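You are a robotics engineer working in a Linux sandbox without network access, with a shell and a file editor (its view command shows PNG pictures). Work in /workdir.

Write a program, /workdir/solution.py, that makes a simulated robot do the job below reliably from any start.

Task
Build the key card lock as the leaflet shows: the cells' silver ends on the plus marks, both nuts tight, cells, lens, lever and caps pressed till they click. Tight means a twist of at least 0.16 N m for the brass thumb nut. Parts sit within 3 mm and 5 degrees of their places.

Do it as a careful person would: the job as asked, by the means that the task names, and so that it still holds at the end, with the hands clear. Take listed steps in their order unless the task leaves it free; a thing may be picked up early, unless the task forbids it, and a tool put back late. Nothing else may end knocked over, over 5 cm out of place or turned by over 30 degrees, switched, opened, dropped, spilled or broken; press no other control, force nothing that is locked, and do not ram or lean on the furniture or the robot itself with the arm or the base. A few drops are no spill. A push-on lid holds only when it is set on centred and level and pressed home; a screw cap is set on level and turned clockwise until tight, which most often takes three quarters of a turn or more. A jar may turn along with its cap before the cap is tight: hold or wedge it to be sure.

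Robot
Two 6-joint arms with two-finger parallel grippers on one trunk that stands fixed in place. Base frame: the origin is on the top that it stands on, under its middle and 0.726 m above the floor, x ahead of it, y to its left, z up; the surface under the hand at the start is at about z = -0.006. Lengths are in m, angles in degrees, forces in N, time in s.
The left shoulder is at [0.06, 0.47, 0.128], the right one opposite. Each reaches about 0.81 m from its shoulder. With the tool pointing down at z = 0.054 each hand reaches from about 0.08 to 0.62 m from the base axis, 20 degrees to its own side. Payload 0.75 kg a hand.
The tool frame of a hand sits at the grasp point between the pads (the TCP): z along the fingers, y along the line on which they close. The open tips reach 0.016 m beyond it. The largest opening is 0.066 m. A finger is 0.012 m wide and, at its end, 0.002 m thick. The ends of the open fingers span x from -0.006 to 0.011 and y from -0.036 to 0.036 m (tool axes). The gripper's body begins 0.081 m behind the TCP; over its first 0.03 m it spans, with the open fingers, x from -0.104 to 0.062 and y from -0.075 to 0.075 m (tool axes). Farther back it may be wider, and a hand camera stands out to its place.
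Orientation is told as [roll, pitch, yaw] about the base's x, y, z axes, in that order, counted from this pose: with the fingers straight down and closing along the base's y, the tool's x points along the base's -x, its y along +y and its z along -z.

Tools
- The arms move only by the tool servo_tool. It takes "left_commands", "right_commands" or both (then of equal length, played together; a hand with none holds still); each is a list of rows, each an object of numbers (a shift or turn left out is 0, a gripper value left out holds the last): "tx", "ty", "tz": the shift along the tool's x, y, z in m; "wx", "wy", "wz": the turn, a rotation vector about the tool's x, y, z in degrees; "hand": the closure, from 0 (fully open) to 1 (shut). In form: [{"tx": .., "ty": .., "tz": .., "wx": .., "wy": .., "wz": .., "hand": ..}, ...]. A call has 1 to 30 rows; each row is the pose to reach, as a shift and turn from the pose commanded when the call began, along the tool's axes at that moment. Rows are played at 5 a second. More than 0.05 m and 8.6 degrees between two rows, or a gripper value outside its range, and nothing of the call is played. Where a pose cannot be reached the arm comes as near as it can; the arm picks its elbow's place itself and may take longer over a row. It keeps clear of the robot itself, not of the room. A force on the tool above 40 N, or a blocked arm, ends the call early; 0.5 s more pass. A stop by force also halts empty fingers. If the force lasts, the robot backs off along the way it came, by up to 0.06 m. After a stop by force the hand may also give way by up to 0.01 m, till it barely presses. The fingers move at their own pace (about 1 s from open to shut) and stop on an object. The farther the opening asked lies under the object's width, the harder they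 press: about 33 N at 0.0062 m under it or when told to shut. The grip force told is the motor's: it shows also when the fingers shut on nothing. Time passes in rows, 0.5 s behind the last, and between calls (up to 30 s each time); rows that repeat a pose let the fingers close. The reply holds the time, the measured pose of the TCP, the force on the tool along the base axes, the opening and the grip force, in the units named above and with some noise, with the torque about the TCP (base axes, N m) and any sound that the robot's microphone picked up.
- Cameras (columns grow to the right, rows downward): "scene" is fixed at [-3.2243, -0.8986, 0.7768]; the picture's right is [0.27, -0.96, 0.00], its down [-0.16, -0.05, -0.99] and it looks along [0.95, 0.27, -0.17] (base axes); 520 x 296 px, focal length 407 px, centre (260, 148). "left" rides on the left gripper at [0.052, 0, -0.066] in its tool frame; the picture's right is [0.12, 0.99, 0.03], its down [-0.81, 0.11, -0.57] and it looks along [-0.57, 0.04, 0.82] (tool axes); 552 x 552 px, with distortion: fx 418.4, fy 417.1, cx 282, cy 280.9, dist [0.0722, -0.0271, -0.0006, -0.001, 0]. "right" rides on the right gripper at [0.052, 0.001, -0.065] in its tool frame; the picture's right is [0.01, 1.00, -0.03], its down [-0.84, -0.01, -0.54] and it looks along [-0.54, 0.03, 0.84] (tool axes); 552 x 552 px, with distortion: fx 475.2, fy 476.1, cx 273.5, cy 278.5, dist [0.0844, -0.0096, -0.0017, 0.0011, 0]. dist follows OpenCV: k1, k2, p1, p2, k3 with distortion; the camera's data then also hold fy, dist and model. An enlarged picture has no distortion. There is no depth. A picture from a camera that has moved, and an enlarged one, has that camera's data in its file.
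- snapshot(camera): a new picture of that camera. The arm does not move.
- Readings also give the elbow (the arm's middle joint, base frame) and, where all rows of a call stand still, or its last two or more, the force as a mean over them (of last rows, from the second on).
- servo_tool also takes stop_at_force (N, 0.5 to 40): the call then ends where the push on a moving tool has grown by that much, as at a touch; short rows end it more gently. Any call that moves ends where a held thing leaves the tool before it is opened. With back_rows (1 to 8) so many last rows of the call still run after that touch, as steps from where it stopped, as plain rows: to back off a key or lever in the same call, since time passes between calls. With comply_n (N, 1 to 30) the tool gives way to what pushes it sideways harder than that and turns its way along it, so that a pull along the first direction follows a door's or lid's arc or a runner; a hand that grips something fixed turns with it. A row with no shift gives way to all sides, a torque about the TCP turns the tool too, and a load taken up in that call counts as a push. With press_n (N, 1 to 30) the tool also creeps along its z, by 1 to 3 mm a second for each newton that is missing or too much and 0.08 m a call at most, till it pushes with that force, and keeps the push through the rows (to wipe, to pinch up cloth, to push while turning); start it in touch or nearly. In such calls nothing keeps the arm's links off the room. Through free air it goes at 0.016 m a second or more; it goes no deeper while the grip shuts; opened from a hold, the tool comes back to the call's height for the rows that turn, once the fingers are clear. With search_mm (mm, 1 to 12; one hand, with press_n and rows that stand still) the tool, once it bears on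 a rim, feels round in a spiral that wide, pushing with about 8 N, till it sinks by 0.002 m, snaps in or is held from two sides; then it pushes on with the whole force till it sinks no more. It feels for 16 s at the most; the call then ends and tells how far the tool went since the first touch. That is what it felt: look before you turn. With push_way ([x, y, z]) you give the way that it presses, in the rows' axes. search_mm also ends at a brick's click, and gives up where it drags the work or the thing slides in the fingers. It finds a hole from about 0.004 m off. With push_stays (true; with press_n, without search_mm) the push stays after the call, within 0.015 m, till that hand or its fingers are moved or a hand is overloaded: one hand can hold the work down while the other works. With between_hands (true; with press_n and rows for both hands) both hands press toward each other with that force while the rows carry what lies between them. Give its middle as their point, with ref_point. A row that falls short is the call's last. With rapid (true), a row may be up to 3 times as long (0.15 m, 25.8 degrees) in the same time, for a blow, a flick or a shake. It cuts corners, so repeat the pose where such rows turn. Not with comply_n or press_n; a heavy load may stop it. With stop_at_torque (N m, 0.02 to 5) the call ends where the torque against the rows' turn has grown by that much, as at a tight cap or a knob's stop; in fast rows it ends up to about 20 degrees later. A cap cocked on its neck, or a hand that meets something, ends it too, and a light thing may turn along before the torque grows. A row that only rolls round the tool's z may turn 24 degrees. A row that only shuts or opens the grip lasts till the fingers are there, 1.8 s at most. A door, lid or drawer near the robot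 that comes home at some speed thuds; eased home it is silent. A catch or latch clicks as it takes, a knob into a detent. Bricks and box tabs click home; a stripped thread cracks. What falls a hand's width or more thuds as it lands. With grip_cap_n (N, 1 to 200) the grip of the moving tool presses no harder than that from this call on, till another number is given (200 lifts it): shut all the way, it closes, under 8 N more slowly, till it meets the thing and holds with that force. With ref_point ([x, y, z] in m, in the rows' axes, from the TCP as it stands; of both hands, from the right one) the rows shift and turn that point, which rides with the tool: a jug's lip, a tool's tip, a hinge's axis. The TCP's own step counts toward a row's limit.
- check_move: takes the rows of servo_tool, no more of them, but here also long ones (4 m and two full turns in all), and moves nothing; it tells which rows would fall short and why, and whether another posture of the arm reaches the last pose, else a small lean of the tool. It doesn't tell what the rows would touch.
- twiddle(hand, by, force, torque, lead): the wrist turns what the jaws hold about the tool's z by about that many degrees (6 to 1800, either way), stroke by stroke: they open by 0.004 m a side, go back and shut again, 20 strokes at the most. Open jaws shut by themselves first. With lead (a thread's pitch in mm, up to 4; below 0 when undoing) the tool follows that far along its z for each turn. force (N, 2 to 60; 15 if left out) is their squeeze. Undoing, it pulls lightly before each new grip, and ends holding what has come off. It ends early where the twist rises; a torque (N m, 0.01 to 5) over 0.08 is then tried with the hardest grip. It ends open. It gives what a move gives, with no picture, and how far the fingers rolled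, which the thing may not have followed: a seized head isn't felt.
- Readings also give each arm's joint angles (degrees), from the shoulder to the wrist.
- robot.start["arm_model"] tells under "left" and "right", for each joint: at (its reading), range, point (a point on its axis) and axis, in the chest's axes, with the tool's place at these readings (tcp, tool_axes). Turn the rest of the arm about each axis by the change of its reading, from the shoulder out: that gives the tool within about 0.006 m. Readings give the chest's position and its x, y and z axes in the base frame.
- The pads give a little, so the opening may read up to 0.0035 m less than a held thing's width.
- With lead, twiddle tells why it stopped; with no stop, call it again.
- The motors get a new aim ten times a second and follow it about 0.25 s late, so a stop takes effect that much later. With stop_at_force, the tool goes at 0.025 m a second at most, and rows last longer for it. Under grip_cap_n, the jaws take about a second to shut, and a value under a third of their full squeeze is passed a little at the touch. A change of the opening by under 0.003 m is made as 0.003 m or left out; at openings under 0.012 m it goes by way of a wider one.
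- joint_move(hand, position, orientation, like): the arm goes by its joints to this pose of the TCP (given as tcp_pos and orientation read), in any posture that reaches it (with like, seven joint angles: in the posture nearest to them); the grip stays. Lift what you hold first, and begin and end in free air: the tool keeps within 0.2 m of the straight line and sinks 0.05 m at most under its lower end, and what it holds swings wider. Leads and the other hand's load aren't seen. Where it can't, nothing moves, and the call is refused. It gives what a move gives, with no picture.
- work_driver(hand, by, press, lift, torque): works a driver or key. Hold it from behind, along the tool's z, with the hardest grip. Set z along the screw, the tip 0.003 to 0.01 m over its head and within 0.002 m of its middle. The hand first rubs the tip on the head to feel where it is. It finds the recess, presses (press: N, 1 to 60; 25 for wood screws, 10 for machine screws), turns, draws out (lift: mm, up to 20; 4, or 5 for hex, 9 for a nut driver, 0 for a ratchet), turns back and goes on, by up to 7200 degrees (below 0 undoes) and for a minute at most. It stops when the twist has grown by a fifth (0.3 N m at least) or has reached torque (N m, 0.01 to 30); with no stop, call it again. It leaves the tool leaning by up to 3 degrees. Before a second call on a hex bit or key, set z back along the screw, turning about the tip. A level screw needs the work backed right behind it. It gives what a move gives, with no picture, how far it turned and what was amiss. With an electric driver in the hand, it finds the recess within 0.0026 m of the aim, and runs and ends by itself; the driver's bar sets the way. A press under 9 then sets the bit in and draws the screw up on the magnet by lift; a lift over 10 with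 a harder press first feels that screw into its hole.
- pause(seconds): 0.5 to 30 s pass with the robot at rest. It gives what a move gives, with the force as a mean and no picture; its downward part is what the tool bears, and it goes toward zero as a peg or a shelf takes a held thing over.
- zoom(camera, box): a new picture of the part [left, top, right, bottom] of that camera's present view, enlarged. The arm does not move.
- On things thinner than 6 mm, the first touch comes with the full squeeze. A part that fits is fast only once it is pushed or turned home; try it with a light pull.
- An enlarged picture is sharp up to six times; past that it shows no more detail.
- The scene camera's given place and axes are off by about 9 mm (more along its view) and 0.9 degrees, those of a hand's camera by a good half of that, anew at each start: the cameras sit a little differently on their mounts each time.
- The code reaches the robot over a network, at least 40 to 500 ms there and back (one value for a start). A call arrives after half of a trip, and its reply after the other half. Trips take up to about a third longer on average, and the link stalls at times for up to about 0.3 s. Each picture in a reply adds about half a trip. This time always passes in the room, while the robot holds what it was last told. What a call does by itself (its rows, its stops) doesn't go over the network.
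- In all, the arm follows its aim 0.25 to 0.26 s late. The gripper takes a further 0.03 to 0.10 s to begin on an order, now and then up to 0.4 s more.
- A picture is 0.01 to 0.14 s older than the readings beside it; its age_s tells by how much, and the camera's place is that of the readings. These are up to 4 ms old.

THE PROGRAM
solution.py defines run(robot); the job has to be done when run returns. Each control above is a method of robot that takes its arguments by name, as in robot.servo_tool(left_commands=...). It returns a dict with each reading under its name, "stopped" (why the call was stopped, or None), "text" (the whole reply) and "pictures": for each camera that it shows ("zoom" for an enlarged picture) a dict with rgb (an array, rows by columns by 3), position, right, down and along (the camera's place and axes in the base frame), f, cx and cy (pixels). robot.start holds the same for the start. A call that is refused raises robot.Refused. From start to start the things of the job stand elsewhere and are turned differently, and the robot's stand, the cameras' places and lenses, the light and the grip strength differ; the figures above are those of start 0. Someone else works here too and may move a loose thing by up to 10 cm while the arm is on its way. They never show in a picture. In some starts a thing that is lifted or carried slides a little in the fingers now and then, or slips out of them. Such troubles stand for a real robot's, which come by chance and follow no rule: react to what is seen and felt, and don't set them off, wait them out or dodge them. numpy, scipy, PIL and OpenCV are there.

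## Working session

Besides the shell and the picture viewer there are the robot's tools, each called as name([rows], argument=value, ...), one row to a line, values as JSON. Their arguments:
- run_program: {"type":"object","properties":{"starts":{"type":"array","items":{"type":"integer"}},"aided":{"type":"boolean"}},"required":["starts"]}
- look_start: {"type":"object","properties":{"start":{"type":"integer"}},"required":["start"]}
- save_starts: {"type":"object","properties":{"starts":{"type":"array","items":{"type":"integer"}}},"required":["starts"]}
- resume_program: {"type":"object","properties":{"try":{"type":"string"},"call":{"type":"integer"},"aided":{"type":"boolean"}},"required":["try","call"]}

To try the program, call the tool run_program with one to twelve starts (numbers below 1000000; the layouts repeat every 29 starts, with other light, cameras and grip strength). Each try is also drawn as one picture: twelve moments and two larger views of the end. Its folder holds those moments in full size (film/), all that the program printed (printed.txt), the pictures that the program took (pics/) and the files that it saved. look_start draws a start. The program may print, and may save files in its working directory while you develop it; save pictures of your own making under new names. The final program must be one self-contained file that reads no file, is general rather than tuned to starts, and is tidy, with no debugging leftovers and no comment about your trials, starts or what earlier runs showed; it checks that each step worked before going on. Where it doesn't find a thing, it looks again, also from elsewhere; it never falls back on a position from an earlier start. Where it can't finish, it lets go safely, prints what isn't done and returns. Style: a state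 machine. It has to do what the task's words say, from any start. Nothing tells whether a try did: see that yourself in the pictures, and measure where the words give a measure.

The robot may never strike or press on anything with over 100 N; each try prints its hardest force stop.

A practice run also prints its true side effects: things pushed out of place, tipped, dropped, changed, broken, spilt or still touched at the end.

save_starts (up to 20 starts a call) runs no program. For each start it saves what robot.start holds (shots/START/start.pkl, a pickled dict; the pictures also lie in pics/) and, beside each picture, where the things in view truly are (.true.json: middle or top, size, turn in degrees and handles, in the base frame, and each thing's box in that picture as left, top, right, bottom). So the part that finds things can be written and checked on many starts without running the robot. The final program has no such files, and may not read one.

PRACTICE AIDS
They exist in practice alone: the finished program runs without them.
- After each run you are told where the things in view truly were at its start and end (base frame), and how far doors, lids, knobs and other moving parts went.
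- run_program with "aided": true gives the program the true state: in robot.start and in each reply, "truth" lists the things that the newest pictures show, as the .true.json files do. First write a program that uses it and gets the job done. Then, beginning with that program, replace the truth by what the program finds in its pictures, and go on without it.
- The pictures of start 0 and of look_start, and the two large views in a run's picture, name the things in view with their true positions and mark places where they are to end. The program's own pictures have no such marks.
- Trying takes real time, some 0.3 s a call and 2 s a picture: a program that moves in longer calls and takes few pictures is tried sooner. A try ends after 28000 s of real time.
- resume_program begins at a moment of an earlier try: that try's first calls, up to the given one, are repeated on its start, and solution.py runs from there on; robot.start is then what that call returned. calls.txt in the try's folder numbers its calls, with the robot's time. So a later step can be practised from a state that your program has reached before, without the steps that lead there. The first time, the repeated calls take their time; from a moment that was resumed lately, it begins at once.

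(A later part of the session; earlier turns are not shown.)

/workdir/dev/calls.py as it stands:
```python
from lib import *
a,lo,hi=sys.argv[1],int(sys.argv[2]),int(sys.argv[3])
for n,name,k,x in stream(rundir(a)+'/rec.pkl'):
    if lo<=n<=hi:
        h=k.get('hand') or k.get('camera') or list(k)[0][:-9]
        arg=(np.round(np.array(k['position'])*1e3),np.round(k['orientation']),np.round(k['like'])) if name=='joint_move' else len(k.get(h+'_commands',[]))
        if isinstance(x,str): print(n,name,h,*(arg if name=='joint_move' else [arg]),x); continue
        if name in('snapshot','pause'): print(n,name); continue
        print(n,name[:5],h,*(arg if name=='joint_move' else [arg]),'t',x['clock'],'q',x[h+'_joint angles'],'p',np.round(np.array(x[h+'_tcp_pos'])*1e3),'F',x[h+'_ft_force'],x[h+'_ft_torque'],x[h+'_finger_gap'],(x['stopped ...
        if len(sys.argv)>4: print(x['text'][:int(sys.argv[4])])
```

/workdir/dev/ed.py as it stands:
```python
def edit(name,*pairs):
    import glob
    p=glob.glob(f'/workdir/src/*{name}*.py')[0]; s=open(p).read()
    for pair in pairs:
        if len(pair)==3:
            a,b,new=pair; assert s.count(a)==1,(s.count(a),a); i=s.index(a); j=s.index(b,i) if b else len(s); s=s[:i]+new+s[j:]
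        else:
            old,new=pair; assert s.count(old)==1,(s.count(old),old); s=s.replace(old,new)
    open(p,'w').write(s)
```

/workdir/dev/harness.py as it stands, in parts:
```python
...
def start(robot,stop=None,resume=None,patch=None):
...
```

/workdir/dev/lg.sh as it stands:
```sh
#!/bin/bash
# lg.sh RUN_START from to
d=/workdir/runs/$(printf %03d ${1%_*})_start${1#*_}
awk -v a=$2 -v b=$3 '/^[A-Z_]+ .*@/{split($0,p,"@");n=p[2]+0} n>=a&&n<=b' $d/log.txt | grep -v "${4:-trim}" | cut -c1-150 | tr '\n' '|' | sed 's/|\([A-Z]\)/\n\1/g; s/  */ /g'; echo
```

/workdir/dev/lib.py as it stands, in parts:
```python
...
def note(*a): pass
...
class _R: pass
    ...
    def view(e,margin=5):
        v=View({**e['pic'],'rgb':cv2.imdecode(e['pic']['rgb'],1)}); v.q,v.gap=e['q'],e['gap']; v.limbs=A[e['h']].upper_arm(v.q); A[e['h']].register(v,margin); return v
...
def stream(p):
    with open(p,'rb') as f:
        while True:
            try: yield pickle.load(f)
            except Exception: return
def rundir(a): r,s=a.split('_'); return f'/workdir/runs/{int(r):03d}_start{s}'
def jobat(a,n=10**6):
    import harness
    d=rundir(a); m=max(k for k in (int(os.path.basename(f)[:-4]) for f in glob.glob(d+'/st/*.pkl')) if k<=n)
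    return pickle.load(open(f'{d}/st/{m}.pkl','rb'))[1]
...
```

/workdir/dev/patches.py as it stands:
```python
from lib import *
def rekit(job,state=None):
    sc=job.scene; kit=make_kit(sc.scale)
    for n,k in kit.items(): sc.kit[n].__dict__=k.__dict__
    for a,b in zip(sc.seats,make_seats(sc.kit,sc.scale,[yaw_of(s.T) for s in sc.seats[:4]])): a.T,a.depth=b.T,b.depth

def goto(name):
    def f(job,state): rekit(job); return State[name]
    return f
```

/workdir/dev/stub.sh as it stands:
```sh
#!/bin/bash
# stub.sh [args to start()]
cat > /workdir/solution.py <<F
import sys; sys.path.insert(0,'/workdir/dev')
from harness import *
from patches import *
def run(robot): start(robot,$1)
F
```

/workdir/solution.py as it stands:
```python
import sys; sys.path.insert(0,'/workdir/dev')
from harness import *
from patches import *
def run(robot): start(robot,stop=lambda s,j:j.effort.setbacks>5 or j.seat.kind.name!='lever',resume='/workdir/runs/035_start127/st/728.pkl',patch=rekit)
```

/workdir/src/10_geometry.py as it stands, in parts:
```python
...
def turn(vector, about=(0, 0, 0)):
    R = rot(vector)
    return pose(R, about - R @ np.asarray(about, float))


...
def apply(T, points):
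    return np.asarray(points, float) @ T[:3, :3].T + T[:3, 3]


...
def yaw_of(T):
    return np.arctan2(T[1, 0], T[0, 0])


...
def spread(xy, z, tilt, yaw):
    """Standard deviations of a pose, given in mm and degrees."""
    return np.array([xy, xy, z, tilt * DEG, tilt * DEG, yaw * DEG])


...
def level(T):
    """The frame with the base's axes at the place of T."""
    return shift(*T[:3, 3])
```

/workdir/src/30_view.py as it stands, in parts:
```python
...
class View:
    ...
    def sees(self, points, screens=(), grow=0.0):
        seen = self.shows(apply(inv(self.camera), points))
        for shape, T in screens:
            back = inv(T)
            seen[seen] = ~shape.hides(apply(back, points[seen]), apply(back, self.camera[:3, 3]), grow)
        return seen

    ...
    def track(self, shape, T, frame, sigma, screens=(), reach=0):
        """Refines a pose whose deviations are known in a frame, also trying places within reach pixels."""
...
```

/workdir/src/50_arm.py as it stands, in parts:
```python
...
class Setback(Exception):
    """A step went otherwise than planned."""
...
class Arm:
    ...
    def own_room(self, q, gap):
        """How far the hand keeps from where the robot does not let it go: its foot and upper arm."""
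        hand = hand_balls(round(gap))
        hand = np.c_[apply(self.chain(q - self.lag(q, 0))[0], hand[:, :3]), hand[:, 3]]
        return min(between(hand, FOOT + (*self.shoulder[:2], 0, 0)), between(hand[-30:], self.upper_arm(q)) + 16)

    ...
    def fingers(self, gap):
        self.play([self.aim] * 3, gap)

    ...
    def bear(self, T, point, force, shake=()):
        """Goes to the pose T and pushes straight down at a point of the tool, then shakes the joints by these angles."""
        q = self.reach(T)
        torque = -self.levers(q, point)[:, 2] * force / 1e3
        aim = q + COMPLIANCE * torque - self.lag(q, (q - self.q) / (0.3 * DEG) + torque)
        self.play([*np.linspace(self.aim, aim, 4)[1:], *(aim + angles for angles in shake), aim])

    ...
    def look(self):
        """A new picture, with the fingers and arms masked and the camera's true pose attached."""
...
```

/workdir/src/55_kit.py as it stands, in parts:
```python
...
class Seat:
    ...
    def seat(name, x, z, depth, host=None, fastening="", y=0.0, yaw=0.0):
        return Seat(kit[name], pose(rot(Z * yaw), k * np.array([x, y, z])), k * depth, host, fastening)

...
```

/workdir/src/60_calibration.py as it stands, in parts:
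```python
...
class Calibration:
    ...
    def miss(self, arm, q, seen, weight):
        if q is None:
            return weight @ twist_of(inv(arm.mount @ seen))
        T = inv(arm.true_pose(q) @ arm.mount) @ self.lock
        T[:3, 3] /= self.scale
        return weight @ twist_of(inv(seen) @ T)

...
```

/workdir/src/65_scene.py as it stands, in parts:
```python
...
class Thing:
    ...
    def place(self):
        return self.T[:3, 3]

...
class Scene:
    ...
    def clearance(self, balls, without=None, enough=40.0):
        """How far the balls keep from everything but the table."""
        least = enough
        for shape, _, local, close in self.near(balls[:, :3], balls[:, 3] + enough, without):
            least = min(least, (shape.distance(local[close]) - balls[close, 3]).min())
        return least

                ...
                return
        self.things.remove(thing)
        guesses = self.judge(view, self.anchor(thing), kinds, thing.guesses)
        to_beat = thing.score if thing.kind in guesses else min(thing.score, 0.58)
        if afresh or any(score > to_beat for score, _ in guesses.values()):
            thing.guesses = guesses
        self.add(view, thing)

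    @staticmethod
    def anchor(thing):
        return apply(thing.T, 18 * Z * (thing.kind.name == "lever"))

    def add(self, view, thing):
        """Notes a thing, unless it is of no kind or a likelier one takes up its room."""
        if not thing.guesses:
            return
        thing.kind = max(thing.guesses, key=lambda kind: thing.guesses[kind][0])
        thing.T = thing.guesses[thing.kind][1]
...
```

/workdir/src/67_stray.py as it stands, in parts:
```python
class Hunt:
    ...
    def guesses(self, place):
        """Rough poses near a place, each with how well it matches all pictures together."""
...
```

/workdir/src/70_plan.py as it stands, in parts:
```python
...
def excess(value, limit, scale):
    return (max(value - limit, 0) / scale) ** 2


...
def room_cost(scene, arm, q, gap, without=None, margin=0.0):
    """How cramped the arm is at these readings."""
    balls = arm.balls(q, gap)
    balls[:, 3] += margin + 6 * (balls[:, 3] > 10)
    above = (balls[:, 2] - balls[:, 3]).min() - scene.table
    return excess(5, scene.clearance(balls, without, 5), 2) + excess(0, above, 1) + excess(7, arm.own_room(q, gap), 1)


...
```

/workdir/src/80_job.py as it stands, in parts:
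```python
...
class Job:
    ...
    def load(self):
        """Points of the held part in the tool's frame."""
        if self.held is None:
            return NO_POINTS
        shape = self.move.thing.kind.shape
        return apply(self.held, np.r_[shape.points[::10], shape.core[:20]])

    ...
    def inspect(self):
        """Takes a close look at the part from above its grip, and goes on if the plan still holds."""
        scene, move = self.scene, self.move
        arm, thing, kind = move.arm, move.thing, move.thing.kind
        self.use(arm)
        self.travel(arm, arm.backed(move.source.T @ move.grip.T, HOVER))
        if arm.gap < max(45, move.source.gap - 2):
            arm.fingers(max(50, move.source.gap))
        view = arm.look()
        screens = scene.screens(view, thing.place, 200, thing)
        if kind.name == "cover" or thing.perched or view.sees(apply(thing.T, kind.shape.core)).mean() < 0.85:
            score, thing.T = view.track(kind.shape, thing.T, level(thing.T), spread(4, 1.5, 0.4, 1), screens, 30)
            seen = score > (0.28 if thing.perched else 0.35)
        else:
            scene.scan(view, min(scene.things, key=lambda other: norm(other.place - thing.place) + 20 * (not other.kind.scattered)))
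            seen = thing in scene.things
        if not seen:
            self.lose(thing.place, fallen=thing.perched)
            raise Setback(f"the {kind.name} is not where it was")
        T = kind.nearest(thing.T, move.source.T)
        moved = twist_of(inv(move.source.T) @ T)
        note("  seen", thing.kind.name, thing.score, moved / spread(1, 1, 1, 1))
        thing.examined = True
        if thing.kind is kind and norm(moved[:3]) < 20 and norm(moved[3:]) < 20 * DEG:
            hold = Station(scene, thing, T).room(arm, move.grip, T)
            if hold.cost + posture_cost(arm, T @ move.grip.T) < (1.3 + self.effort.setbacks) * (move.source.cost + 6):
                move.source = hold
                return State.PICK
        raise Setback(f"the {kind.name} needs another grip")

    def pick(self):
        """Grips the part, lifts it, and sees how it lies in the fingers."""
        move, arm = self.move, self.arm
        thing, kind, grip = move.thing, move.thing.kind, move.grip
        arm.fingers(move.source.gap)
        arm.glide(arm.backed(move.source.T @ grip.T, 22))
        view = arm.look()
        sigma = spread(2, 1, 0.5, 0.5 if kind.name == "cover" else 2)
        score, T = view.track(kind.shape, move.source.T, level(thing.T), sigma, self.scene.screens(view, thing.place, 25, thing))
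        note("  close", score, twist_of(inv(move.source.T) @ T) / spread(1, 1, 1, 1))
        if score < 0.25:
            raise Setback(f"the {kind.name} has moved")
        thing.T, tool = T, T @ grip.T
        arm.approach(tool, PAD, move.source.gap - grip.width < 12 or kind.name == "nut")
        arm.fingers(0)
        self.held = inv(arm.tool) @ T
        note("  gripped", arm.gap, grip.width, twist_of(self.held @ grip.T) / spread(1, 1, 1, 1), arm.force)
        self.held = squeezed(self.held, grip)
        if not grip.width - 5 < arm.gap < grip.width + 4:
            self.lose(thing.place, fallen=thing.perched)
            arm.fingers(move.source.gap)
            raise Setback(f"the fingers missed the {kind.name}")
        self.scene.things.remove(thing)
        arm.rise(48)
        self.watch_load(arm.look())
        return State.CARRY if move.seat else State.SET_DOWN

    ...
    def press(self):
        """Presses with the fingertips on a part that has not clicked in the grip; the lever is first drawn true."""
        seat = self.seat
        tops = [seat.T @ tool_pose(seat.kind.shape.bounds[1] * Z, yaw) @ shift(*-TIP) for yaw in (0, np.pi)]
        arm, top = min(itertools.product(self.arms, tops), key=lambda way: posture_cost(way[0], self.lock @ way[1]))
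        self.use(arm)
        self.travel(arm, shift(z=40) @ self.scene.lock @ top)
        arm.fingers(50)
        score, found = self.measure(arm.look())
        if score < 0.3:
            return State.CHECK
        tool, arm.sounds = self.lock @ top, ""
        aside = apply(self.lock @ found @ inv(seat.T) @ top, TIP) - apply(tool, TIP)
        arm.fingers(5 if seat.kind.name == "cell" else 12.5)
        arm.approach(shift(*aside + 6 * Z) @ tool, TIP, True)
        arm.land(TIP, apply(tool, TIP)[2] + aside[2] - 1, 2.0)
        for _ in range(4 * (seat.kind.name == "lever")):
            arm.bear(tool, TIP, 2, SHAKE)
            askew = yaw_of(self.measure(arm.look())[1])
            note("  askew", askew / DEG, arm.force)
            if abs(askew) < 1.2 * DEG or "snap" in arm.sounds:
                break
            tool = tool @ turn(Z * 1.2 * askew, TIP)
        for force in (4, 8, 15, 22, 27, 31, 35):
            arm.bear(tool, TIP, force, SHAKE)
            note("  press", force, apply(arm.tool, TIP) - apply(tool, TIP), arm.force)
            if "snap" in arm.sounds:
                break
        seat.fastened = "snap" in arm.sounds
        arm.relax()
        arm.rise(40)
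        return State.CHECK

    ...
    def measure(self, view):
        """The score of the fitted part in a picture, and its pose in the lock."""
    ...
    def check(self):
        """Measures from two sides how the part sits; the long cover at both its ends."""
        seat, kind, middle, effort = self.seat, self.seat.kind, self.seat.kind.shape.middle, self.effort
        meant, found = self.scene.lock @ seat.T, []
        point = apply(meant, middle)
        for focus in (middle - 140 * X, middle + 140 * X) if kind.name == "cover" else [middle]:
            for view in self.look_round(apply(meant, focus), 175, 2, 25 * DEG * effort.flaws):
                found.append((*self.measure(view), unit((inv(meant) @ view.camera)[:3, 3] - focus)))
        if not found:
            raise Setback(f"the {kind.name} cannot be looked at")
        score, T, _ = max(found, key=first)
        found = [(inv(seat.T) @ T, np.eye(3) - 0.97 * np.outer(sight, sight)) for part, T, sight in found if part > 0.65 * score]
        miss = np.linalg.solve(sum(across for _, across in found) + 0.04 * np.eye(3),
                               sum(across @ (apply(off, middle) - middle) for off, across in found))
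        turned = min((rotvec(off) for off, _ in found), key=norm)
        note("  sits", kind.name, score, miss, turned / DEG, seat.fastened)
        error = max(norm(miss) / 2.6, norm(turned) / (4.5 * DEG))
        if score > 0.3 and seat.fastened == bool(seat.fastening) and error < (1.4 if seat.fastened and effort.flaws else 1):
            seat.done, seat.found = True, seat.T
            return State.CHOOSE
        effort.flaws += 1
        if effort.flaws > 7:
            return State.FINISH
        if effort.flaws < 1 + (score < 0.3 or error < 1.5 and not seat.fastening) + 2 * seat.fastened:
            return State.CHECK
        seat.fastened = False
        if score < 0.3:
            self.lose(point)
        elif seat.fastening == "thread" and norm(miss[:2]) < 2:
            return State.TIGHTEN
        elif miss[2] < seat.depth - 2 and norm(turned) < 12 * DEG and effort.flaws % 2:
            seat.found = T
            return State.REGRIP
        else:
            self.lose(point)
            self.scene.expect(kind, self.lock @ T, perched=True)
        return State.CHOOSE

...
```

```bash
cd /workdir/dev; cat > /tmp/e.py <<'E'
from ed import edit
edit('80_job',
('''        for _ in range(4 * (seat.kind.name == "lever")):''','''        seat.fastened = "snap" in arm.sounds''','''        for force in (2, 5, 8, 11, 15, 19, 23, 27, 31, 35):
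            arm.bear(tool, TIP, force, SHAKE)
            note("  press", force, apply(arm.tool, TIP) - apply(tool, TIP), arm.force)
            if "snap" in arm.sounds:
                break
            for _ in range(4 * (seat.kind.name == "lever")):
                skew = yaw_of(self.measure(arm.look())[1])
                note("  askew", skew / DEG, arm.force)
                if abs(skew) < 1.0 * DEG:
                    break
                tool = tool @ turn(Z * np.clip(1.1 * skew, -8 * DEG, 8 * DEG), TIP)
                arm.bear(tool, TIP, 2, SHAKE)
'''),
('''the lever is first drawn true."""''','''the lever is kept true meanwhile."""'''),
('''        seat, kind, middle, effort = self.seat, self.seat.kind, self.seat.kind.shape.middle, self.effort
        meant, found = self.scene.lock @ seat.T, []
''','''        seat, kind, effort = self.seat, self.seat.kind, self.effort
        meant, middle, found = self.scene.lock @ seat.T, np.mean(kind.shape.bounds, 0), []
'''),
('''        if score > 0.3 and seat.fastened == bool(seat.fastening) and error < (1.4 if seat.fastened and effort.flaws else 1):
''','''        lenient = seat.fastened and effort.flaws > 5 * (kind.name == "lever")
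        if score > 0.3 and seat.fastened == bool(seat.fastening) and error < 1 + 0.4 * lenient:
'''),
('''        seat.fastened = False
        if score < 0.3:''','''        loose, seat.fastened = not seat.fastened, False
        if score < 0.3:'''),
('''        elif miss[2] < seat.depth - 2 and''','''        elif loose and miss[2] < seat.depth - 2 and'''))
E
PYTHONPATH=. python /tmp/e.py; grep -n "SETBACK\|RECOVER" ../runs/035_start120/log.txt | cut -c1-100;  ./lg.sh 35_120 235 400 "trim\|route\|off\|place" | cut -c1-420
```

```text
302:SETBACK the right arm stopped: out of reach
303:RECOVER cell @187 t=309
365:SETBACK the right arm stopped: stopped in row 6 (right hand): the held thing left the tool; the 
366:RECOVER hub @226 t=377
419:SETBACK the fingers missed the hub
420:RECOVER hub @259 t=491
467:SETBACK the fingers missed the hub
468:RECOVER hub @284 t=597
513:SETBACK the right arm stopped: stopped in row 1 (right hand): the force on the tool passed its l
514:RECOVER hub @307 t=686
532:SETBACK the right arm stopped: stopped in row 5 (right hand): the held thing left the tool; the 
533:RECOVER hub @322 t=739
831:SETBACK the spring ring has turned in the fingers
832:RECOVER spring ring @505 t=1101
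CHOOSE hub @246 t=435| plan hub right cost 89 (25,15) gaps 37,37 from [ 275. -439.] to [ 65. -165.] lean 50
INSPECT hub @246 t=435| # 249| seen hub 0.70 [1.97 1.25 1.68 -0.02 -0.23 0.15]
PICK hub @249 t=471| # 252| close 0.52 [-3.03 -0.48 -1.51 0.11 -0.16 0.72]| glided [0.51 -0.79 2.42]| landed [0.08 -0.72 2.1 ]| gripped 28.20 22.93 [2.31 -0.74 0.39 0.27 0.51 -0.96] [-2.2 -0.1 16. ]
SETBACK the fingers missed the hub
RECOVER hub @259 t=491
CHOOSE hub @260 t=493| plan hub none
HUNT hub @260 t=493| # 263| # 265| # 267| hunted 0.56 178.73 [272.52 -440.19 14.68]| # 269| # 271| # 273| # 275| hunted 0.61 178.67 [271.84 -440.52 14.94]
CHOOSE hub @275 t=548| plan hub right cost 93 (29,15) gaps 32,37 from [ 272. -441.] to [ 65. -165.] lean 50
INSPECT hub @275 t=548| # 277| seen hub 0.70 [1.23 1.16 0.95 0.02 0.14 0.37]
PICK hub @277 t=582| # 280| close 0.53 [-1.72 -0.13 -0.89 -0.21 0.01 0.41]| glided [-0.08 -0.61 3.07]| landed [0.84 -0.35 1.28]| gripped 29.10 22.93 [1.09 -1.57 0.54 0.11 0.43 -0.37] [-2.1 -0.7 11.5]
SETBACK the fingers missed the hub
RECOVER hub @284 t=597
CHOOSE hub @285 t=598| plan hub none
HUNT hub @285 t=598| # 288| # 290| # 292| hunted 0.58 179.14 [269.95 -441.1 14.8 ]| # 294| # 296| # 298| hunted 0.61 179.40 [269.44 -441.29 15. ]
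CHOOSE hub @298 t=645| plan hub right cost 92 (9,0) gaps 37,37 from [ 269. -441.] to [110. 100.] lean 1
INSPECT hub @298 t=645| # 300| seen hub 0.70 [-0.13 0.08 0.22 -0.02 -0.09 -0.59]
PICK hub @300 t=676| # 303| close 0.62 [0.21 0.7 0.22 0.04 -0.22 -0.41]| glided [3.07 0.76 5.91]| landed [1.77 0.64 6.37]
SETBACK the right arm stopped: stopped in row 1 (right hand): the force on the tool passed its limit at 47 N (the readings are from after the stop); t
RECOVER hub @307 t=686
CHOOSE hub @309 t=689| plan hub right cost 96 (13,0) gaps 37,37 from [ 269. -442.] to [110. 100.] lean 0
INSPECT hub @309 t=689| # 312| seen hub 0.70 [1.3 -1.63 -0.29 0.02 -0.15 -0.33]
PICK hub @312 t=723| # 315| close 0.70 [-0.02 0.3 0.14 0.09 -0.15 -0.13]| glided [2.38 -0.11 5.7 ]| landed [1.3 -0.1 6.15]| gripped 22.00 22.93 [0.03 3.88 6.05 -0.66 -0.16 -0.05] [0. -1.8 18. ]
SETBACK the right arm stopped: stopped in row 5 (right hand): the held thing left the tool; the commanded pose is now the measured one
RECOVER hub @322 t=739
CHOOSE hub @325 t=743| plan hub none
HUNT hub @325 t=743| # 328| # 330| # 333| hunted 0.55 89.27 [281.15 -504.62 10.62]| # 335| # 337| # 339| # 341| hunted 0.59 89.43 [280.21 -504.47 9.87]
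CHOOSE hub @341 t=788| plan hub right cost 36 (9,11) gaps 37,37 from [ 280. -504.] to [ 70. -160.] lean 40
INSPECT hub @341 t=788| # 343| seen hub 0.70 [-0.14 -0.72 0.1 -0.14 -0.43 0.02]
PICK hub @343 t=802| # 346| close 0.54 [-0.1 -0.54 -0.36 -0.55 -0.63 0.06]| glided [-0.62 -0.14 0.66]| landed [-0.62 -0.14 0.66]| gripped 21.70 22.93 [-0.96 -0.1 -0.46 0.29 -0.26 0.11] [-0.4 1.7 4.6]| # 350| held 0.57 21.70 [-1.12 0.09 -0.42 0.3 0.57 0.04]
SET_DOWN hub @350 t=811| # 353| held 0.49 21.70 [-0.91 0.1 -0.76 0.28 0.98 0.51]| down [0.08 -2.06 1.02 0.32 -0.23 -0.6 ] [0.2 -1.6 6.2]
CHOOSE hub @358 t=830| plan hub none
HUNT hub @358 t=830| # 365| # 367| # 369| hunted 0.59 0.91 [72.63 -159.62 -1.95]| # 371| # 373| # 375| # 377| hunted 0.59 1.12 [72.65 -160.41 -2.45]
CHOOSE hub @377 t=882| plan hub right cost 2 (0,2) gaps 37,30 from [ 73. -160.] to seat lean 1
INSPECT hub @377 t=882| # 379| seen hub 0.70 [-0.19 0.02 -0.43 0.15 -0.18 -0.18]
PICK hub @379 t=894| # 382| close 0.69 [-0.16 0.43 -0.17 0.07 -0.28 -0. ]| glided [0.32 -0.21 -0.47]| landed [0.32 -0.21 -0.47]| gripped 22.00 22.93 [0.22 0.87 -1.52 -0.25 0.06 0.09] [0.8 0.2 7.6]| # 386| held 0.79 22.00 [0.12 -0.05 -1.93 -0.2 0.22 -0.22]
CARRY hub @386 t=903| # 388| held 0.78 22.00 [-1.04 0.01 -0.94 -0.09 2.68 -0.09]| located 0.59 0.59 [-0.09 -0.52 -0.29] [-0.01 -0. -0.01]
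LINE_UP hub @388 t=909| # 390| held 0.69 22.00 [-0.93 0.04 -1.17 -0. 2.92 -0.09]| located 0.64 0.64 [-0.36 -0.22 -0.13] [-0. 0.01 0.01]
PUSH hub @393 t=917| push 2.00 [-0.28 0.06 4.02] [-0.66 0.05 -0.01] [-0.8 -1.4 0.6] 22.00| push 2.00 [0. -0.54 -0.03] [-0.43 0.01 0.04] [-1.6 -1.9 14.8] 22.00
CHECK hub @397 t=923| # 400| # 402| located 0.61 0.65 [-0.22 -0.03 0.04] [-0.01 0.02 -0.01]| measured 0.63 [0.39 0.36 -0.79 -0.13 -0.67 -0.2 ]| located 0.58 0.59 [-0.38 -0.42 0.08] [0. -0. 0.03]| measured 0.62 [0.47 0.38 -0.19 0.83 -0.45 -0.33]| sits hub 0.63 [0.44 0.27 -0.24] [-0.13 -0.67 -0.2 ] False|
```

```bash
cd /workdir/dev; python show.py 35_120 252 269 273 303 315 335 z=0.75 c=3; python calls.py 35_120 304 309 0 | grep -v '^$' | cut -c1-200; sed -n '/def hub_shape/,/^$/p' ../src/45_parts.py
```

```text
304 servo right 6 t 681.6 q [6.2, -12.4, 0.0, 146.8, 2.3, 42.5, 108.0] p [ 277. -441.   24.] F [-9.5, -1.6, 25.4] [-0.02, -0.22, -0.01] 0.0357  
305 servo right 7 t 683.7 q [6.2, -12.5, 0.0, 146.7, 2.3, 43.3, 108.1] p [ 275. -441.   25.] F [1.0, 0.2, 3.0] [0.0, -0.07, 0.01] 0.0372  
306 servo right 4 t 685.1 q [6.1, -12.4, 0.0, 146.7, 2.5, 43.1, 107.7] p [ 276. -441.   25.] F [-5.0, 0.6, 22.7] [-0.04, -0.29, -0.01] 0.0366  
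307 servo right 3 t 686.1 q [6.1, -12.3, 0.0, 146.5, 2.3, 43.5, 107.7] p [ 276. -442.   25.] F [-4.2, -1.4, 12.9] [0.01, -0.08, 0.04] 0.0223 stopped in row 1 (right hand): the force on the tool passed
308 servo right 3 t 687.3 q [6.2, -12.4, 0.0, 146.5, 2.2, 43.5, 107.9] p [ 276. -442.   25.] F [-0.6, -0.2, 0.3] [0.04, -0.02, 0.02] 0.0322  
309 servo right 4 t 688.7 q [6.2, -17.4, 0.0, 143.7, 2.0, 51.2, 108.2] p [ 276. -441.   55.] F [0.0, -0.1, -2.4] [-0.02, -0.09, 0.01] 0.0322  
def hub_shape():
    s = Shape().tube(12.4, 0.5, 17.8).box(-24.1, -12.1, -2.6, 2.6, 0.2, 5.4)
    return s.rect(-4.3, 4.3, -4.3, 4.3, 18).rect(-4.3, 4.3, -4.3, 4.3, 0.3)
```

View /workdir/view/a.png

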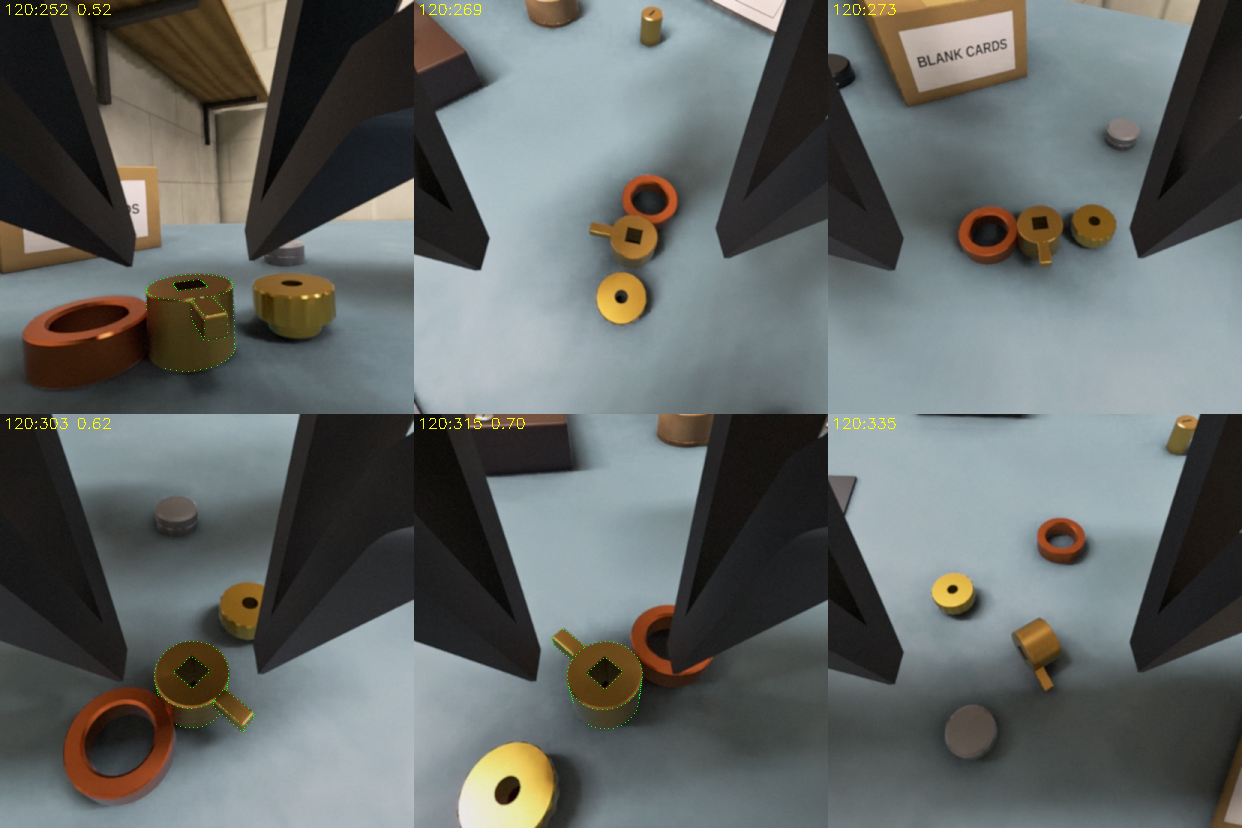

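```bash
cd /workdir/dev; cat > /tmp/t.py <<'E'
from lib import *
for n in (220,226,246,275,298,309,341):
    job=jobat('35_120',n)
    print(n,[(t.kind.name,t.place[:2].round().tolist(),round(t.score,2),t.sure) for t in job.scene.things if norm(t.place[:2]-(270,-440))<80])
E
PYTHONPATH=. python /tmp/t.py; grep -n "skew" ../src/80_job.py | head -20
```

```text
409:    def askew(self):
430:        tool = T @ (move.grip.T if self.askew() else inv(self.held))
472:        if self.askew():
489:        if self.askew():
557:                skew = yaw_of(self.measure(arm.look())[1])
558:                note("  askew", skew / DEG, arm.force)
559:                if abs(skew) < 1.0 * DEG:
561:                tool = tool @ turn(Z * np.clip(1.1 * skew, -8 * DEG, 8 * DEG), TIP)Traceback (most recent call last):
  File "/tmp/t.py", line 1, in <module>
    from lib import *
  File "/workdir/dev/lib.py", line 4, in <module>
    exec(compile(open(_f).read(),_f,'exec'))
    ~~~~^^^^^^^^^^^^^^^^^^^^^^^^^^^^^^^^^^^^
  File "/workdir/src/00_head.py", line 8, in <module>
    import cv2
ModuleNotFoundError: No module named 'cv2'
```

```bash
cd /workdir/dev; echo "PP=$PYTHONPATH"; cp /tmp/t.py t_tmp.py; python t_tmp.py
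```

```text
220 [('coil', [292.0, -429.0], np.float64(0.66), np.True_), ('nut', [250.0, -456.0], np.float64(0.66), np.True_), ('hub', [230.0, -388.0], np.float64(0.68), np.True_)]
226 [('coil', [292.0, -429.0], np.float64(0.66), np.True_), ('nut', [250.0, -456.0], np.float64(0.66), np.True_)]
246 [('coil', [292.0, -429.0], np.float64(0.66), np.True_), ('nut', [250.0, -456.0], np.float64(0.66), np.True_), ('hub', [275.0, -439.0], 0.7, True)]
275 [('coil', [292.0, -429.0], np.float64(0.66), np.True_), ('nut', [250.0, -456.0], np.float64(0.66), np.True_), ('hub', [272.0, -441.0], 0.7, True)]
298 [('coil', [292.0, -429.0], np.float64(0.66), np.True_), ('nut', [250.0, -456.0], np.float64(0.66), np.True_), ('hub', [269.0, -441.0], 0.7, True)]
309 [('coil', [292.0, -429.0], np.float64(0.66), np.True_), ('nut', [250.0, -456.0], np.float64(0.66), np.True_), ('hub', [269.0, -442.0], 0.7, True)]
341 [('coil', [292.0, -429.0], np.float64(0.66), np.True_), ('nut', [250.0, -456.0], np.float64(0.66), np.True_), ('hub', [280.0, -504.0], 0.7, True)]
```

```bash
cd /workdir/dev; cat > t_tmp.py <<'E'
import re,glob,collections,numpy as np
D=collections.defaultdict(list); C=collections.defaultdict(list)
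for f in glob.glob('/workdir/runs/03[1-5]_*/log.txt'):
    k=None
    for l in open(f):
        m=re.match(r'([A-Z_]+) (.*) @(\d+)',l)
        if m: k=m
        if l.startswith('  landed'):
            z=float(l.strip(' ]\n').split()[-1]); D[k.group(1)].append(z)
            if z>2.2: print(f[14:26],k.group(0),z)
        m=re.match(r'  plan (.*) (left|right) cost \d+ \((\d+),(\d+)\).*to seat',l)
        if m: C[m.group(1)].append(int(m.group(4)))
for k,v in D.items(): print(k,len(v),np.percentile(v,[0,3,50,97,100]).round(2))
for k,v in C.items(): print(k,len(v),np.percentile(v,[0,50,90,100]).round(2))
E
python t_tmp.py
```

```text
035_start120 PICK hub @300 6.37
035_start120 PICK hub @312 6.15
031_start111 TIGHTEN nut @712 3.0
034_start109 PICK lever @644 2.48
031_start106 TIGHTEN nut @504 8.01
031_start106 TIGHTEN nut @583 4.45
031_start107 TIGHTEN nut @549 6.6
031_start107 TIGHTEN nut @549 4.45
031_start107 TIGHTEN nut @549 4.74
033_start110 TIGHTEN nut @476 3.36
033_start116 TIGHTEN nut @586 7.09
031_start109 TIGHTEN nut @623 2.58
PICK 584 [-3.11 -1.37  0.03  1.29  6.37]
TIGHTEN 223 [-1.85 -1.34  0.18  3.12  8.01]
PRESS 12 [-1.08 -0.96 -0.08  1.49  1.53]
REGRIP 1 [-0.69 -0.69 -0.69 -0.69 -0.69]
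cell 140 [ 1.  2.  5. 10.]
hub 36 [1.  2.  4.5 7. ]
motor 30 [1.  2.  6.1 9. ]
board 30 [0. 0. 7. 7.]
spring ring 32 [0.  0.  4.8 6. ]
coil 28 [1.  2.  5.6 8. ]
key cylinder 30 [0.  1.  2.1 7. ]
spindle 28 [0. 0. 0. 0.]
cover 31 [0. 0. 0. 1.]
nut 58 [0.  1.  3.3 6. ]
lever 41 [0. 0. 0. 0.]
keyhole cap 23 [1.  2.  5.6 7. ]
lens 25 [2. 3. 6. 9.]
lever cap 23 [0.  0.  4.6 6. ]
```

```bash
cd /workdir/dev; cat > t_tmp.py <<'E'
from ed import edit
edit('70_plan',('''    return excess(5, scene.clearance(balls, without, 5), 2) + excess(0, above, 1) + excess(7, arm.own_room(q, gap), 1)
''','''    room = scene.clearance(balls, without, 5)
    return excess(5, room, 2) + excess(1, room, 0.35) + excess(0, above, 1) + excess(7, arm.own_room(q, gap), 1)
'''))
edit('65_scene',('''    @staticmethod
    def anchor''','''    def refine_neighbours(self, view, focus):
        """Notes more exactly where the things next to the one in focus lie."""
        for thing in self.things:
            if thing is not focus and thing.kind.scattered and norm(thing.place - focus.place) < 60:
                shape, screens = thing.kind.shape, self.screens(view, thing.place, 40, thing)
                score, T = view.track(shape, thing.T, level(thing.T), spread(4, 1.5, 0.5, 5), screens, 40)
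                if score > thing.kind.clarity - 0.2 and view.sees(apply(T, shape.core), screens).mean() > 0.5:
                    thing.T, thing.guesses[thing.kind] = T, (thing.score, T)

    @staticmethod
    def anchor'''))
edit('80_job',('''        thing.examined = True
        if thing.kind is kind''','''        thing.examined = True
        scene.refine_neighbours(view, thing)
        if thing.kind is kind'''),
('''or kind.name == "nut")
        arm.fingers(0)
''','''or kind.name == "nut")
        if (apply(arm.tool, PAD) - apply(tool, PAD))[2] > 3.5:
            arm.shunned.append(arm.q)
            raise Setback(f"the fingers do not get down beside the {kind.name}")
        arm.fingers(0)
'''))
E
python t_tmp.py; ./lg.sh 35_120 176 196 "xxx" | cut -c1-400; python calls.py 35_120 183 188 0 | grep -v '^$'; python - <<'E'
from lib import *
for n,name,k,x in stream(rundir('35_120')+'/rec.pkl'):
    if n==187: print([l for l in x['text'].splitlines() if 'reach' in l]); break
import pickle
print(pickle.load(open(glob.glob('/workdir/shots/*/start.pkl')[0],'rb'))['arm_model']['right']['range'])
E
```

```text
CHOOSE cell @178 t=289| plan cell none
SEARCH cell @178 t=289| route 0 7| off 0.65 2.86| off 0.36 2.81| # 181
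CHOOSE cell @181 t=294| plan cell right cost 16 (7,9) gaps 27,20 from [ 120. -586.] to seat lean 30
INSPECT cell @181 t=294| route 0 7| off 0.35 1.52| # 183| seen cell 0.75 [0.06 -0.27 0.89 0. -0.15 0.33]
PICK cell @183 t=300| # 186| close 0.64 [0.39 0.08 -0.5 -0. 0.03 -0.36]
SETBACK the right arm stopped: out of reach
RECOVER cell @187 t=309
CHOOSE cell @188 t=310| plan cell right cost 16 (13,3) gaps 18,20 from [ 120. -587.] to seat lean 18
INSPECT cell @188 t=310| route 0 7| off 0.16 1.76| # 191| seen cell 0.78 [-0.59 -0.22 -0.29 0. -0.04 0.26]
PICK cell @191 t=314| # 194| close 0.66 [0.66 -0.07 0.17 0. -0.09 0.18]| off 1.69 13.79| glided [0.18 0.57 2.1 ]| landed [0.24 0.53 1.93]| gripped 11.50 12.85 [-0.89 -0.39 1.39 0.23 -0.01 0.33] [2.7 -2.2 12.8]| # 199| held 0.68 11.50 [-0.63 -0.05 1.26 0.29 -0.07 -0. ]|
183 snapshot
184 servo right 3 t 305.7 q [-87.3, -10.7, 0.0, 140.9, 19.5, 74.2, 26.8] p [ 132. -623.   67.] F [0.1, 0.9, 1.3] [0.01, 0.01, 0.03] 0.027  
185 servo right 5 t 307.4 q [-89.6, -9.3, 0.0, 147.7, 19.1, 66.8, 22.4] p [ 121. -601.   35.] F [-0.3, -0.7, 1.1] [0.08, -0.06, 0.0] 0.027  
186 snapshot
187 servo right 6 t 309.0 q [-89.7, -7.0, 0.0, 148.5, 19.3, 64.3, 21.4] p [ 120. -600.   25.] F [-0.1, -0.2, 1.7] [0.05, -0.05, 0.04] 0.027  
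188 servo right 4 t 310.4 q [-89.8, -12.8, 0.0, 146.4, 18.5, 72.1, 24.1] p [ 121. -599.   54.] F [0.2, -0.2, -2.7] [-0.13, 0.02, -0.01] 0.027  
["right hand out of reach, approached as far as the arm can: row 4 (row 4: the arm would meet the robot's body; short by 0.007 m and 0.0 degrees)"]
[[-175.0, 175.0], [-104.0, 70.0], [0.0, 0.0], [2.0, 178.0], [-175.0, 175.0], [-105.0, 126.0], [-175.0, 175.0]]
```

```bash
cd /workdir/dev; ./stub.sh "stop=lambda s,j:j.effort.setbacks>5 or j.seat.kind.name!='lever',resume='/workdir/runs/035_start127/st/706.pkl',patch=rekit"
```

```text
(no output)
```

resume_program(try="035_start127", call=706)

```text
start 127: the program ran to its end; ended at 1641 s after 27 calls; force stops 0; side effects: none; picture: runs/037_start127/film.png
truly, at the start (base frame, m): circuit board middle [0.499, 0.476, -0.002], turned 0.0 degrees; reader coil middle [0.344, -0.162, -0.004], turned 95.0 degrees; lock motor middle [0.357, 0.366, 0.0], turned -67.0 degrees; lever hub middle [0.039, -0.095, 0.0], turned 46.0 degrees; spring ring middle [0.072, -0.267, -0.004], turned 40.0 degrees; key cylinder middle [0.099, 0.038, 0.002], turned 161.0 degrees; lock cover middle [0.386, 0.151, 0.008], turned -96.0 degrees; orange lock cell middle [0.207, 0.477, -0.003], turned -158.0 degrees; orange lock cell middle [0.062, -0.341, -0.003], turned -175.0 degrees; orange lock cell middle [0.223, 0.567, -0.003], turned -134.0 degrees; orange lock cell middle [0.198, -0.369, -0.003], turned -168.0 degrees; brass thumb nut middle [0.592, 0.364, -0.002], turned 86.0 degrees; brass thumb nut middle [0.178, -0.183, -0.002], turned 83.0 degrees; reader lens middle [0.192, 0.088, -0.003], turned -108.0 degrees; keyhole cap middle [0.136, 0.187, -0.003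], turned -10.0 degrees; door lever middle [0.259, -0.237, 0.002], turned 175.0 degrees
truly, at the end (base frame, m): lock cover middle [0.267, 0.09, 0.038], turned -94.0 degrees; brass thumb nut middle [0.279, 0.251, 0.058], turned -93.0 degrees; brass thumb nut middle [0.257, -0.073, 0.058], turned -105.0 degrees; reader lens middle [0.192, 0.088, -0.003], turned -108.0 degrees; keyhole cap middle [0.136, 0.187, -0.003], turned -10.0 degrees; door lever middle [0.211, 0.013, 0.07], turned -96.0 degrees; lever cap middle [0.438, 0.467, -0.003], turned 43.0 degrees; wooden spindle holder middle [0.153, -0.059, 0.002], turned -76.0 degrees; card lock leaflet middle [0.575, 0.069, 0.125], turned -93.0 degrees; carton of blank cards middle [0.496, -0.428, 0.019], turned -136.0 degrees
sim 1640 real 102 cpu 18
```

```bash
cd /workdir/dev; ./lg.sh 37_127 0 100 "trim\|route\|off\|located" | cut -c1-1500; ./stub.sh "stop=lambda s,j:j.effort.setbacks>5 or j.seat.kind.name!='lever',resume='/workdir/runs/035_start125/st/721.pkl',patch=rekit"
```

```text
PRESS lever @0 t=0| # 5| measured 0.70 [2.64 -2.34 2.96 13.73 0.61 0.45]| glided [0.58 -0.39 0.8 ]| landed [-0.29 -0.1 0.79]| press 2 [0.8 -0.53 0.48] [-0.1 -0.5 13.5]| # 13| measured 0.69 [0.24 0.34 0.92 0.37 0.84 6.83]| askew 6.83 [-0.1 -0.5 13.5]| # 15| measured 0.78 [-0. 0.03 1.13 0.45 0.03 -0.94]| askew -0.94 [-0.7 0.1 8. ]| press 5 [0.24 -0.26 0.45] [-0.1 0.4 12.6]| # 17| measured 0.75 [0.4 0.23 0.98 0.39 0.14 -0.46]| askew -0.46 [-0.1 0.4 12.6]| press 8 [0.29 -0.1 0.52] [0.6 -2.5 16.4]| # 19| measured 0.77 [0.16 0.28 0.97 0.49 -0.13 -0.65]| askew -0.65 [0.6 -2.5 16.4]| SOUND heard: snap| press 11 [0.42 0.33 -0.42] [1.1 -1.1 17.3]
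CHECK lever @22 t=1633| # 25| # 27| measured 0.59 [-0.32 0.59 -0.58 0.8 1.54 -1.24]| measured 0.80 [0.05 0.19 0.43 -0.79 -0.74 -1.42]| sits lever 0.80 [-1.17 0.06 0.54] [-0.79 -0.74 -1.42] True
CHOOSE lever @27 t=1640| plan keyhole cap left cost 2 (0,2) gaps 38,31 from [134. 185.] to seat lean 0
INSPECT keyhole cap @27 t=1640|
```

resume_program(try="035_start125", call=721)

```text
start 125: the program ran to its end; ended at 1532 s after 49 calls; force stops 0; side effects: none; picture: runs/038_start125/film.png
truly, at the start (base frame, m): lock motor middle [0.189, -0.287, -0.001], turned -163.0 degrees; lever hub middle [0.241, -0.38, -0.001], turned -46.0 degrees; square spindle middle [0.363, -0.271, 0.02], turned 27.0 degrees; key cylinder middle [0.393, -0.339, 0.001], turned 30.0 degrees; lock cover middle [0.447, -0.019, 0.007], turned -81.0 degrees; brass thumb nut middle [0.253, 0.214, -0.003], turned 14.0 degrees; brass thumb nut middle [0.326, 0.341, -0.003], turned 54.0 degrees; reader lens middle [0.379, -0.524, -0.003], turned -15.0 degrees; door lever middle [0.496, -0.406, 0.002], turned -174.0 degrees; lever cap middle [0.424, -0.214, -0.004], turned -106.0 degrees; wooden spindle holder middle [0.363, -0.271, 0.001], turned -71.0 degrees; card lock leaflet middle [0.632, -0.013, 0.132], turned -85.0 degrees
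truly, at the end (base frame, m): reader coil middle [0.305, -0.033, 0.032], turned -49.0 degrees; key cylinder middle [0.315, -0.15, 0.033], turned 94.0 degrees; lock cover middle [0.303, -0.035, 0.036], turned -85.0 degrees; brass thumb nut middle [0.319, -0.188, 0.054], turned 90.0 degrees; brass thumb nut middle [0.29, 0.121, 0.054], turned -58.0 degrees; reader lens middle [0.379, -0.524, -0.003], turned -15.0 degrees; door lever middle [0.263, -0.118, 0.066], turned -85.0 degrees; wooden spindle holder middle [0.362, -0.271, 0.001], turned -69.0 degrees; carton of spare cells middle [0.453, 0.515, 0.019], turned -79.0 degrees; card lock leaflet middle [0.632, -0.013, 0.132], turned -85.0 degrees
sim 1531 real 145 cpu 25
```

```bash
cd /workdir/dev; ./lg.sh 38_125 0 300 "trim\|route\|off\|located" | cut -c1-1100
```

```text
CHECK lever @0 t=0| # 3| # 5| measured 0.48 [-0.23 0.78 -0.53 0.77 -0.03 -4.62]| measured 0.58 [0.19 1.51 -0.27 1.05 0.09 -4.79]| sits lever 0.58 [-3.83 0.61 -0.49] [0.77 -0.03 -4.62] True
CHECK lever @5 t=1443| # 7| # 9| measured 0.50 [-0.22 0.58 -0.59 0.63 0.49 -4.51]| measured 0.55 [-0.13 -0.51 0.09 -1.32 0. -4.33]| sits lever 0.55 [-3.61 0.47 0.71] [-1.32 0. -4.33] True
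CHECK lever @9 t=1454| # 11| # 13| measured 0.51 [-0.22 1.11 -1.25 1.15 -0.15 -4.79]| measured 0.60 [-0.14 -0.42 0.28 -1.1 0.13 -4.56]| sits lever 0.60 [-4.03 0.86 0.38] [-1.1 0.13 -4.56] True
CHOOSE lever @13 t=1464| plan lever right cost 0 (0,0) gaps 40,33 from [ 313. -110.] to seat lean 1
INSPECT lever @13 t=1464| # 15| seen lever 0.70 [0.6 -1.82 -2.84 0.31 -0.18 -0.07]
PICK lever @15 t=1473| # 18| close 0.46 [0.27 -1.32 -1.29 0.74 -0.1 -0.33]| glided [-0.19 -0.71 0.05]| landed [-0.19 -0.71 0.05]| gripped 26.00 26.49 [0.32 -0.04 -1.43 0.05 0.06 0.03] [0.3 -1.2 4.1]| SOUND heard: pop| # 22| held 0.54 26.00 [1.03 -0.32 -2.66 -0.37 3.45 -0.27]
CARRY lever @22 t=1483| # 24| held 0.57 26.00 [1.46 -0.42 -2.98 -0.61 2.86 -0.33]
LINE_UP lever @24 t=1485| # 26| held 0.57 26.00 [1.26 -0.41 -2.83 -0.58 3.38 -0.32]
PUSH lever @31 t=1499| push 2.00 [0.28 -0.03 26.6 ] [-0.36 -0.22 -0.04] [-1. -1.2 -2. ] 26.00| push 2.00 [-2.25 -1. 17.91] [-0.34 0.27 0.13] [-0.4 0.5 -0.1] 26.00| push 2.00 [-1.26 -0.97 10.38] [-0.34 0.26 0.18] [0.5 0.3 0.6] 26.00| push 2.00 [-1.21 -1.45 1.18] [-0.44 0.42 0.23] [-0.1 -0.9 -0.7] 26.00| push 2.00 [-1.85 -0.57 -1.19] [-0.17 0.31 -0.15] [-1.4 0. 8.1] 26.00| push 2.00 [-1.9 -0.65 -1.02] [-0.2 0.33 -0.15] [-5.3 -3.5 2.2] 26.00| push 4.67 [-1.87 -0.44 -1.43] [-0.11 0.27 0.05] [-2.9 -2.5 16.4] 26.00| push 8.22 [-2.17 -0.96 -1.53] [-0.2 0.34 0.05] [0.1 0.1 14.7] 26.00| push 12.96 [-2.4 -0.76 -2.11] [-0.2 0.22 0.16] [-0.5 0.3 16.7] 26.00| push 19.28 [-3.2 -1.59 -2.65] [-0.29 0.51 0.04] [0. 1.8 16.7] 26.00| SOUND heard: snap| push 27.71 [-2.91 -1. -5.22] [-0.15 0.29 0.08] [4.9 7.2 17.8] 26.00
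CHECK lever @44 t=1526| # 47| # 49| measured 0.45 [-0.47 0.7 -2.68 1.06 0.41 -0.16]| measured 0.60 [-0.73 0.22 -0.04 -0.33 0.42 -0.6 ]| sits lever 0.60 [-0.31 0.63 0.31] [-0.33 0.42 -0.6 ] True
CHOOSE lever @49 t=1531| plan keyhole cap right cost 4 (1,3) gaps 37,30 from [ 215. -453.] to seat lean 10
INSPECT keyhole cap @49 t=1531|
```

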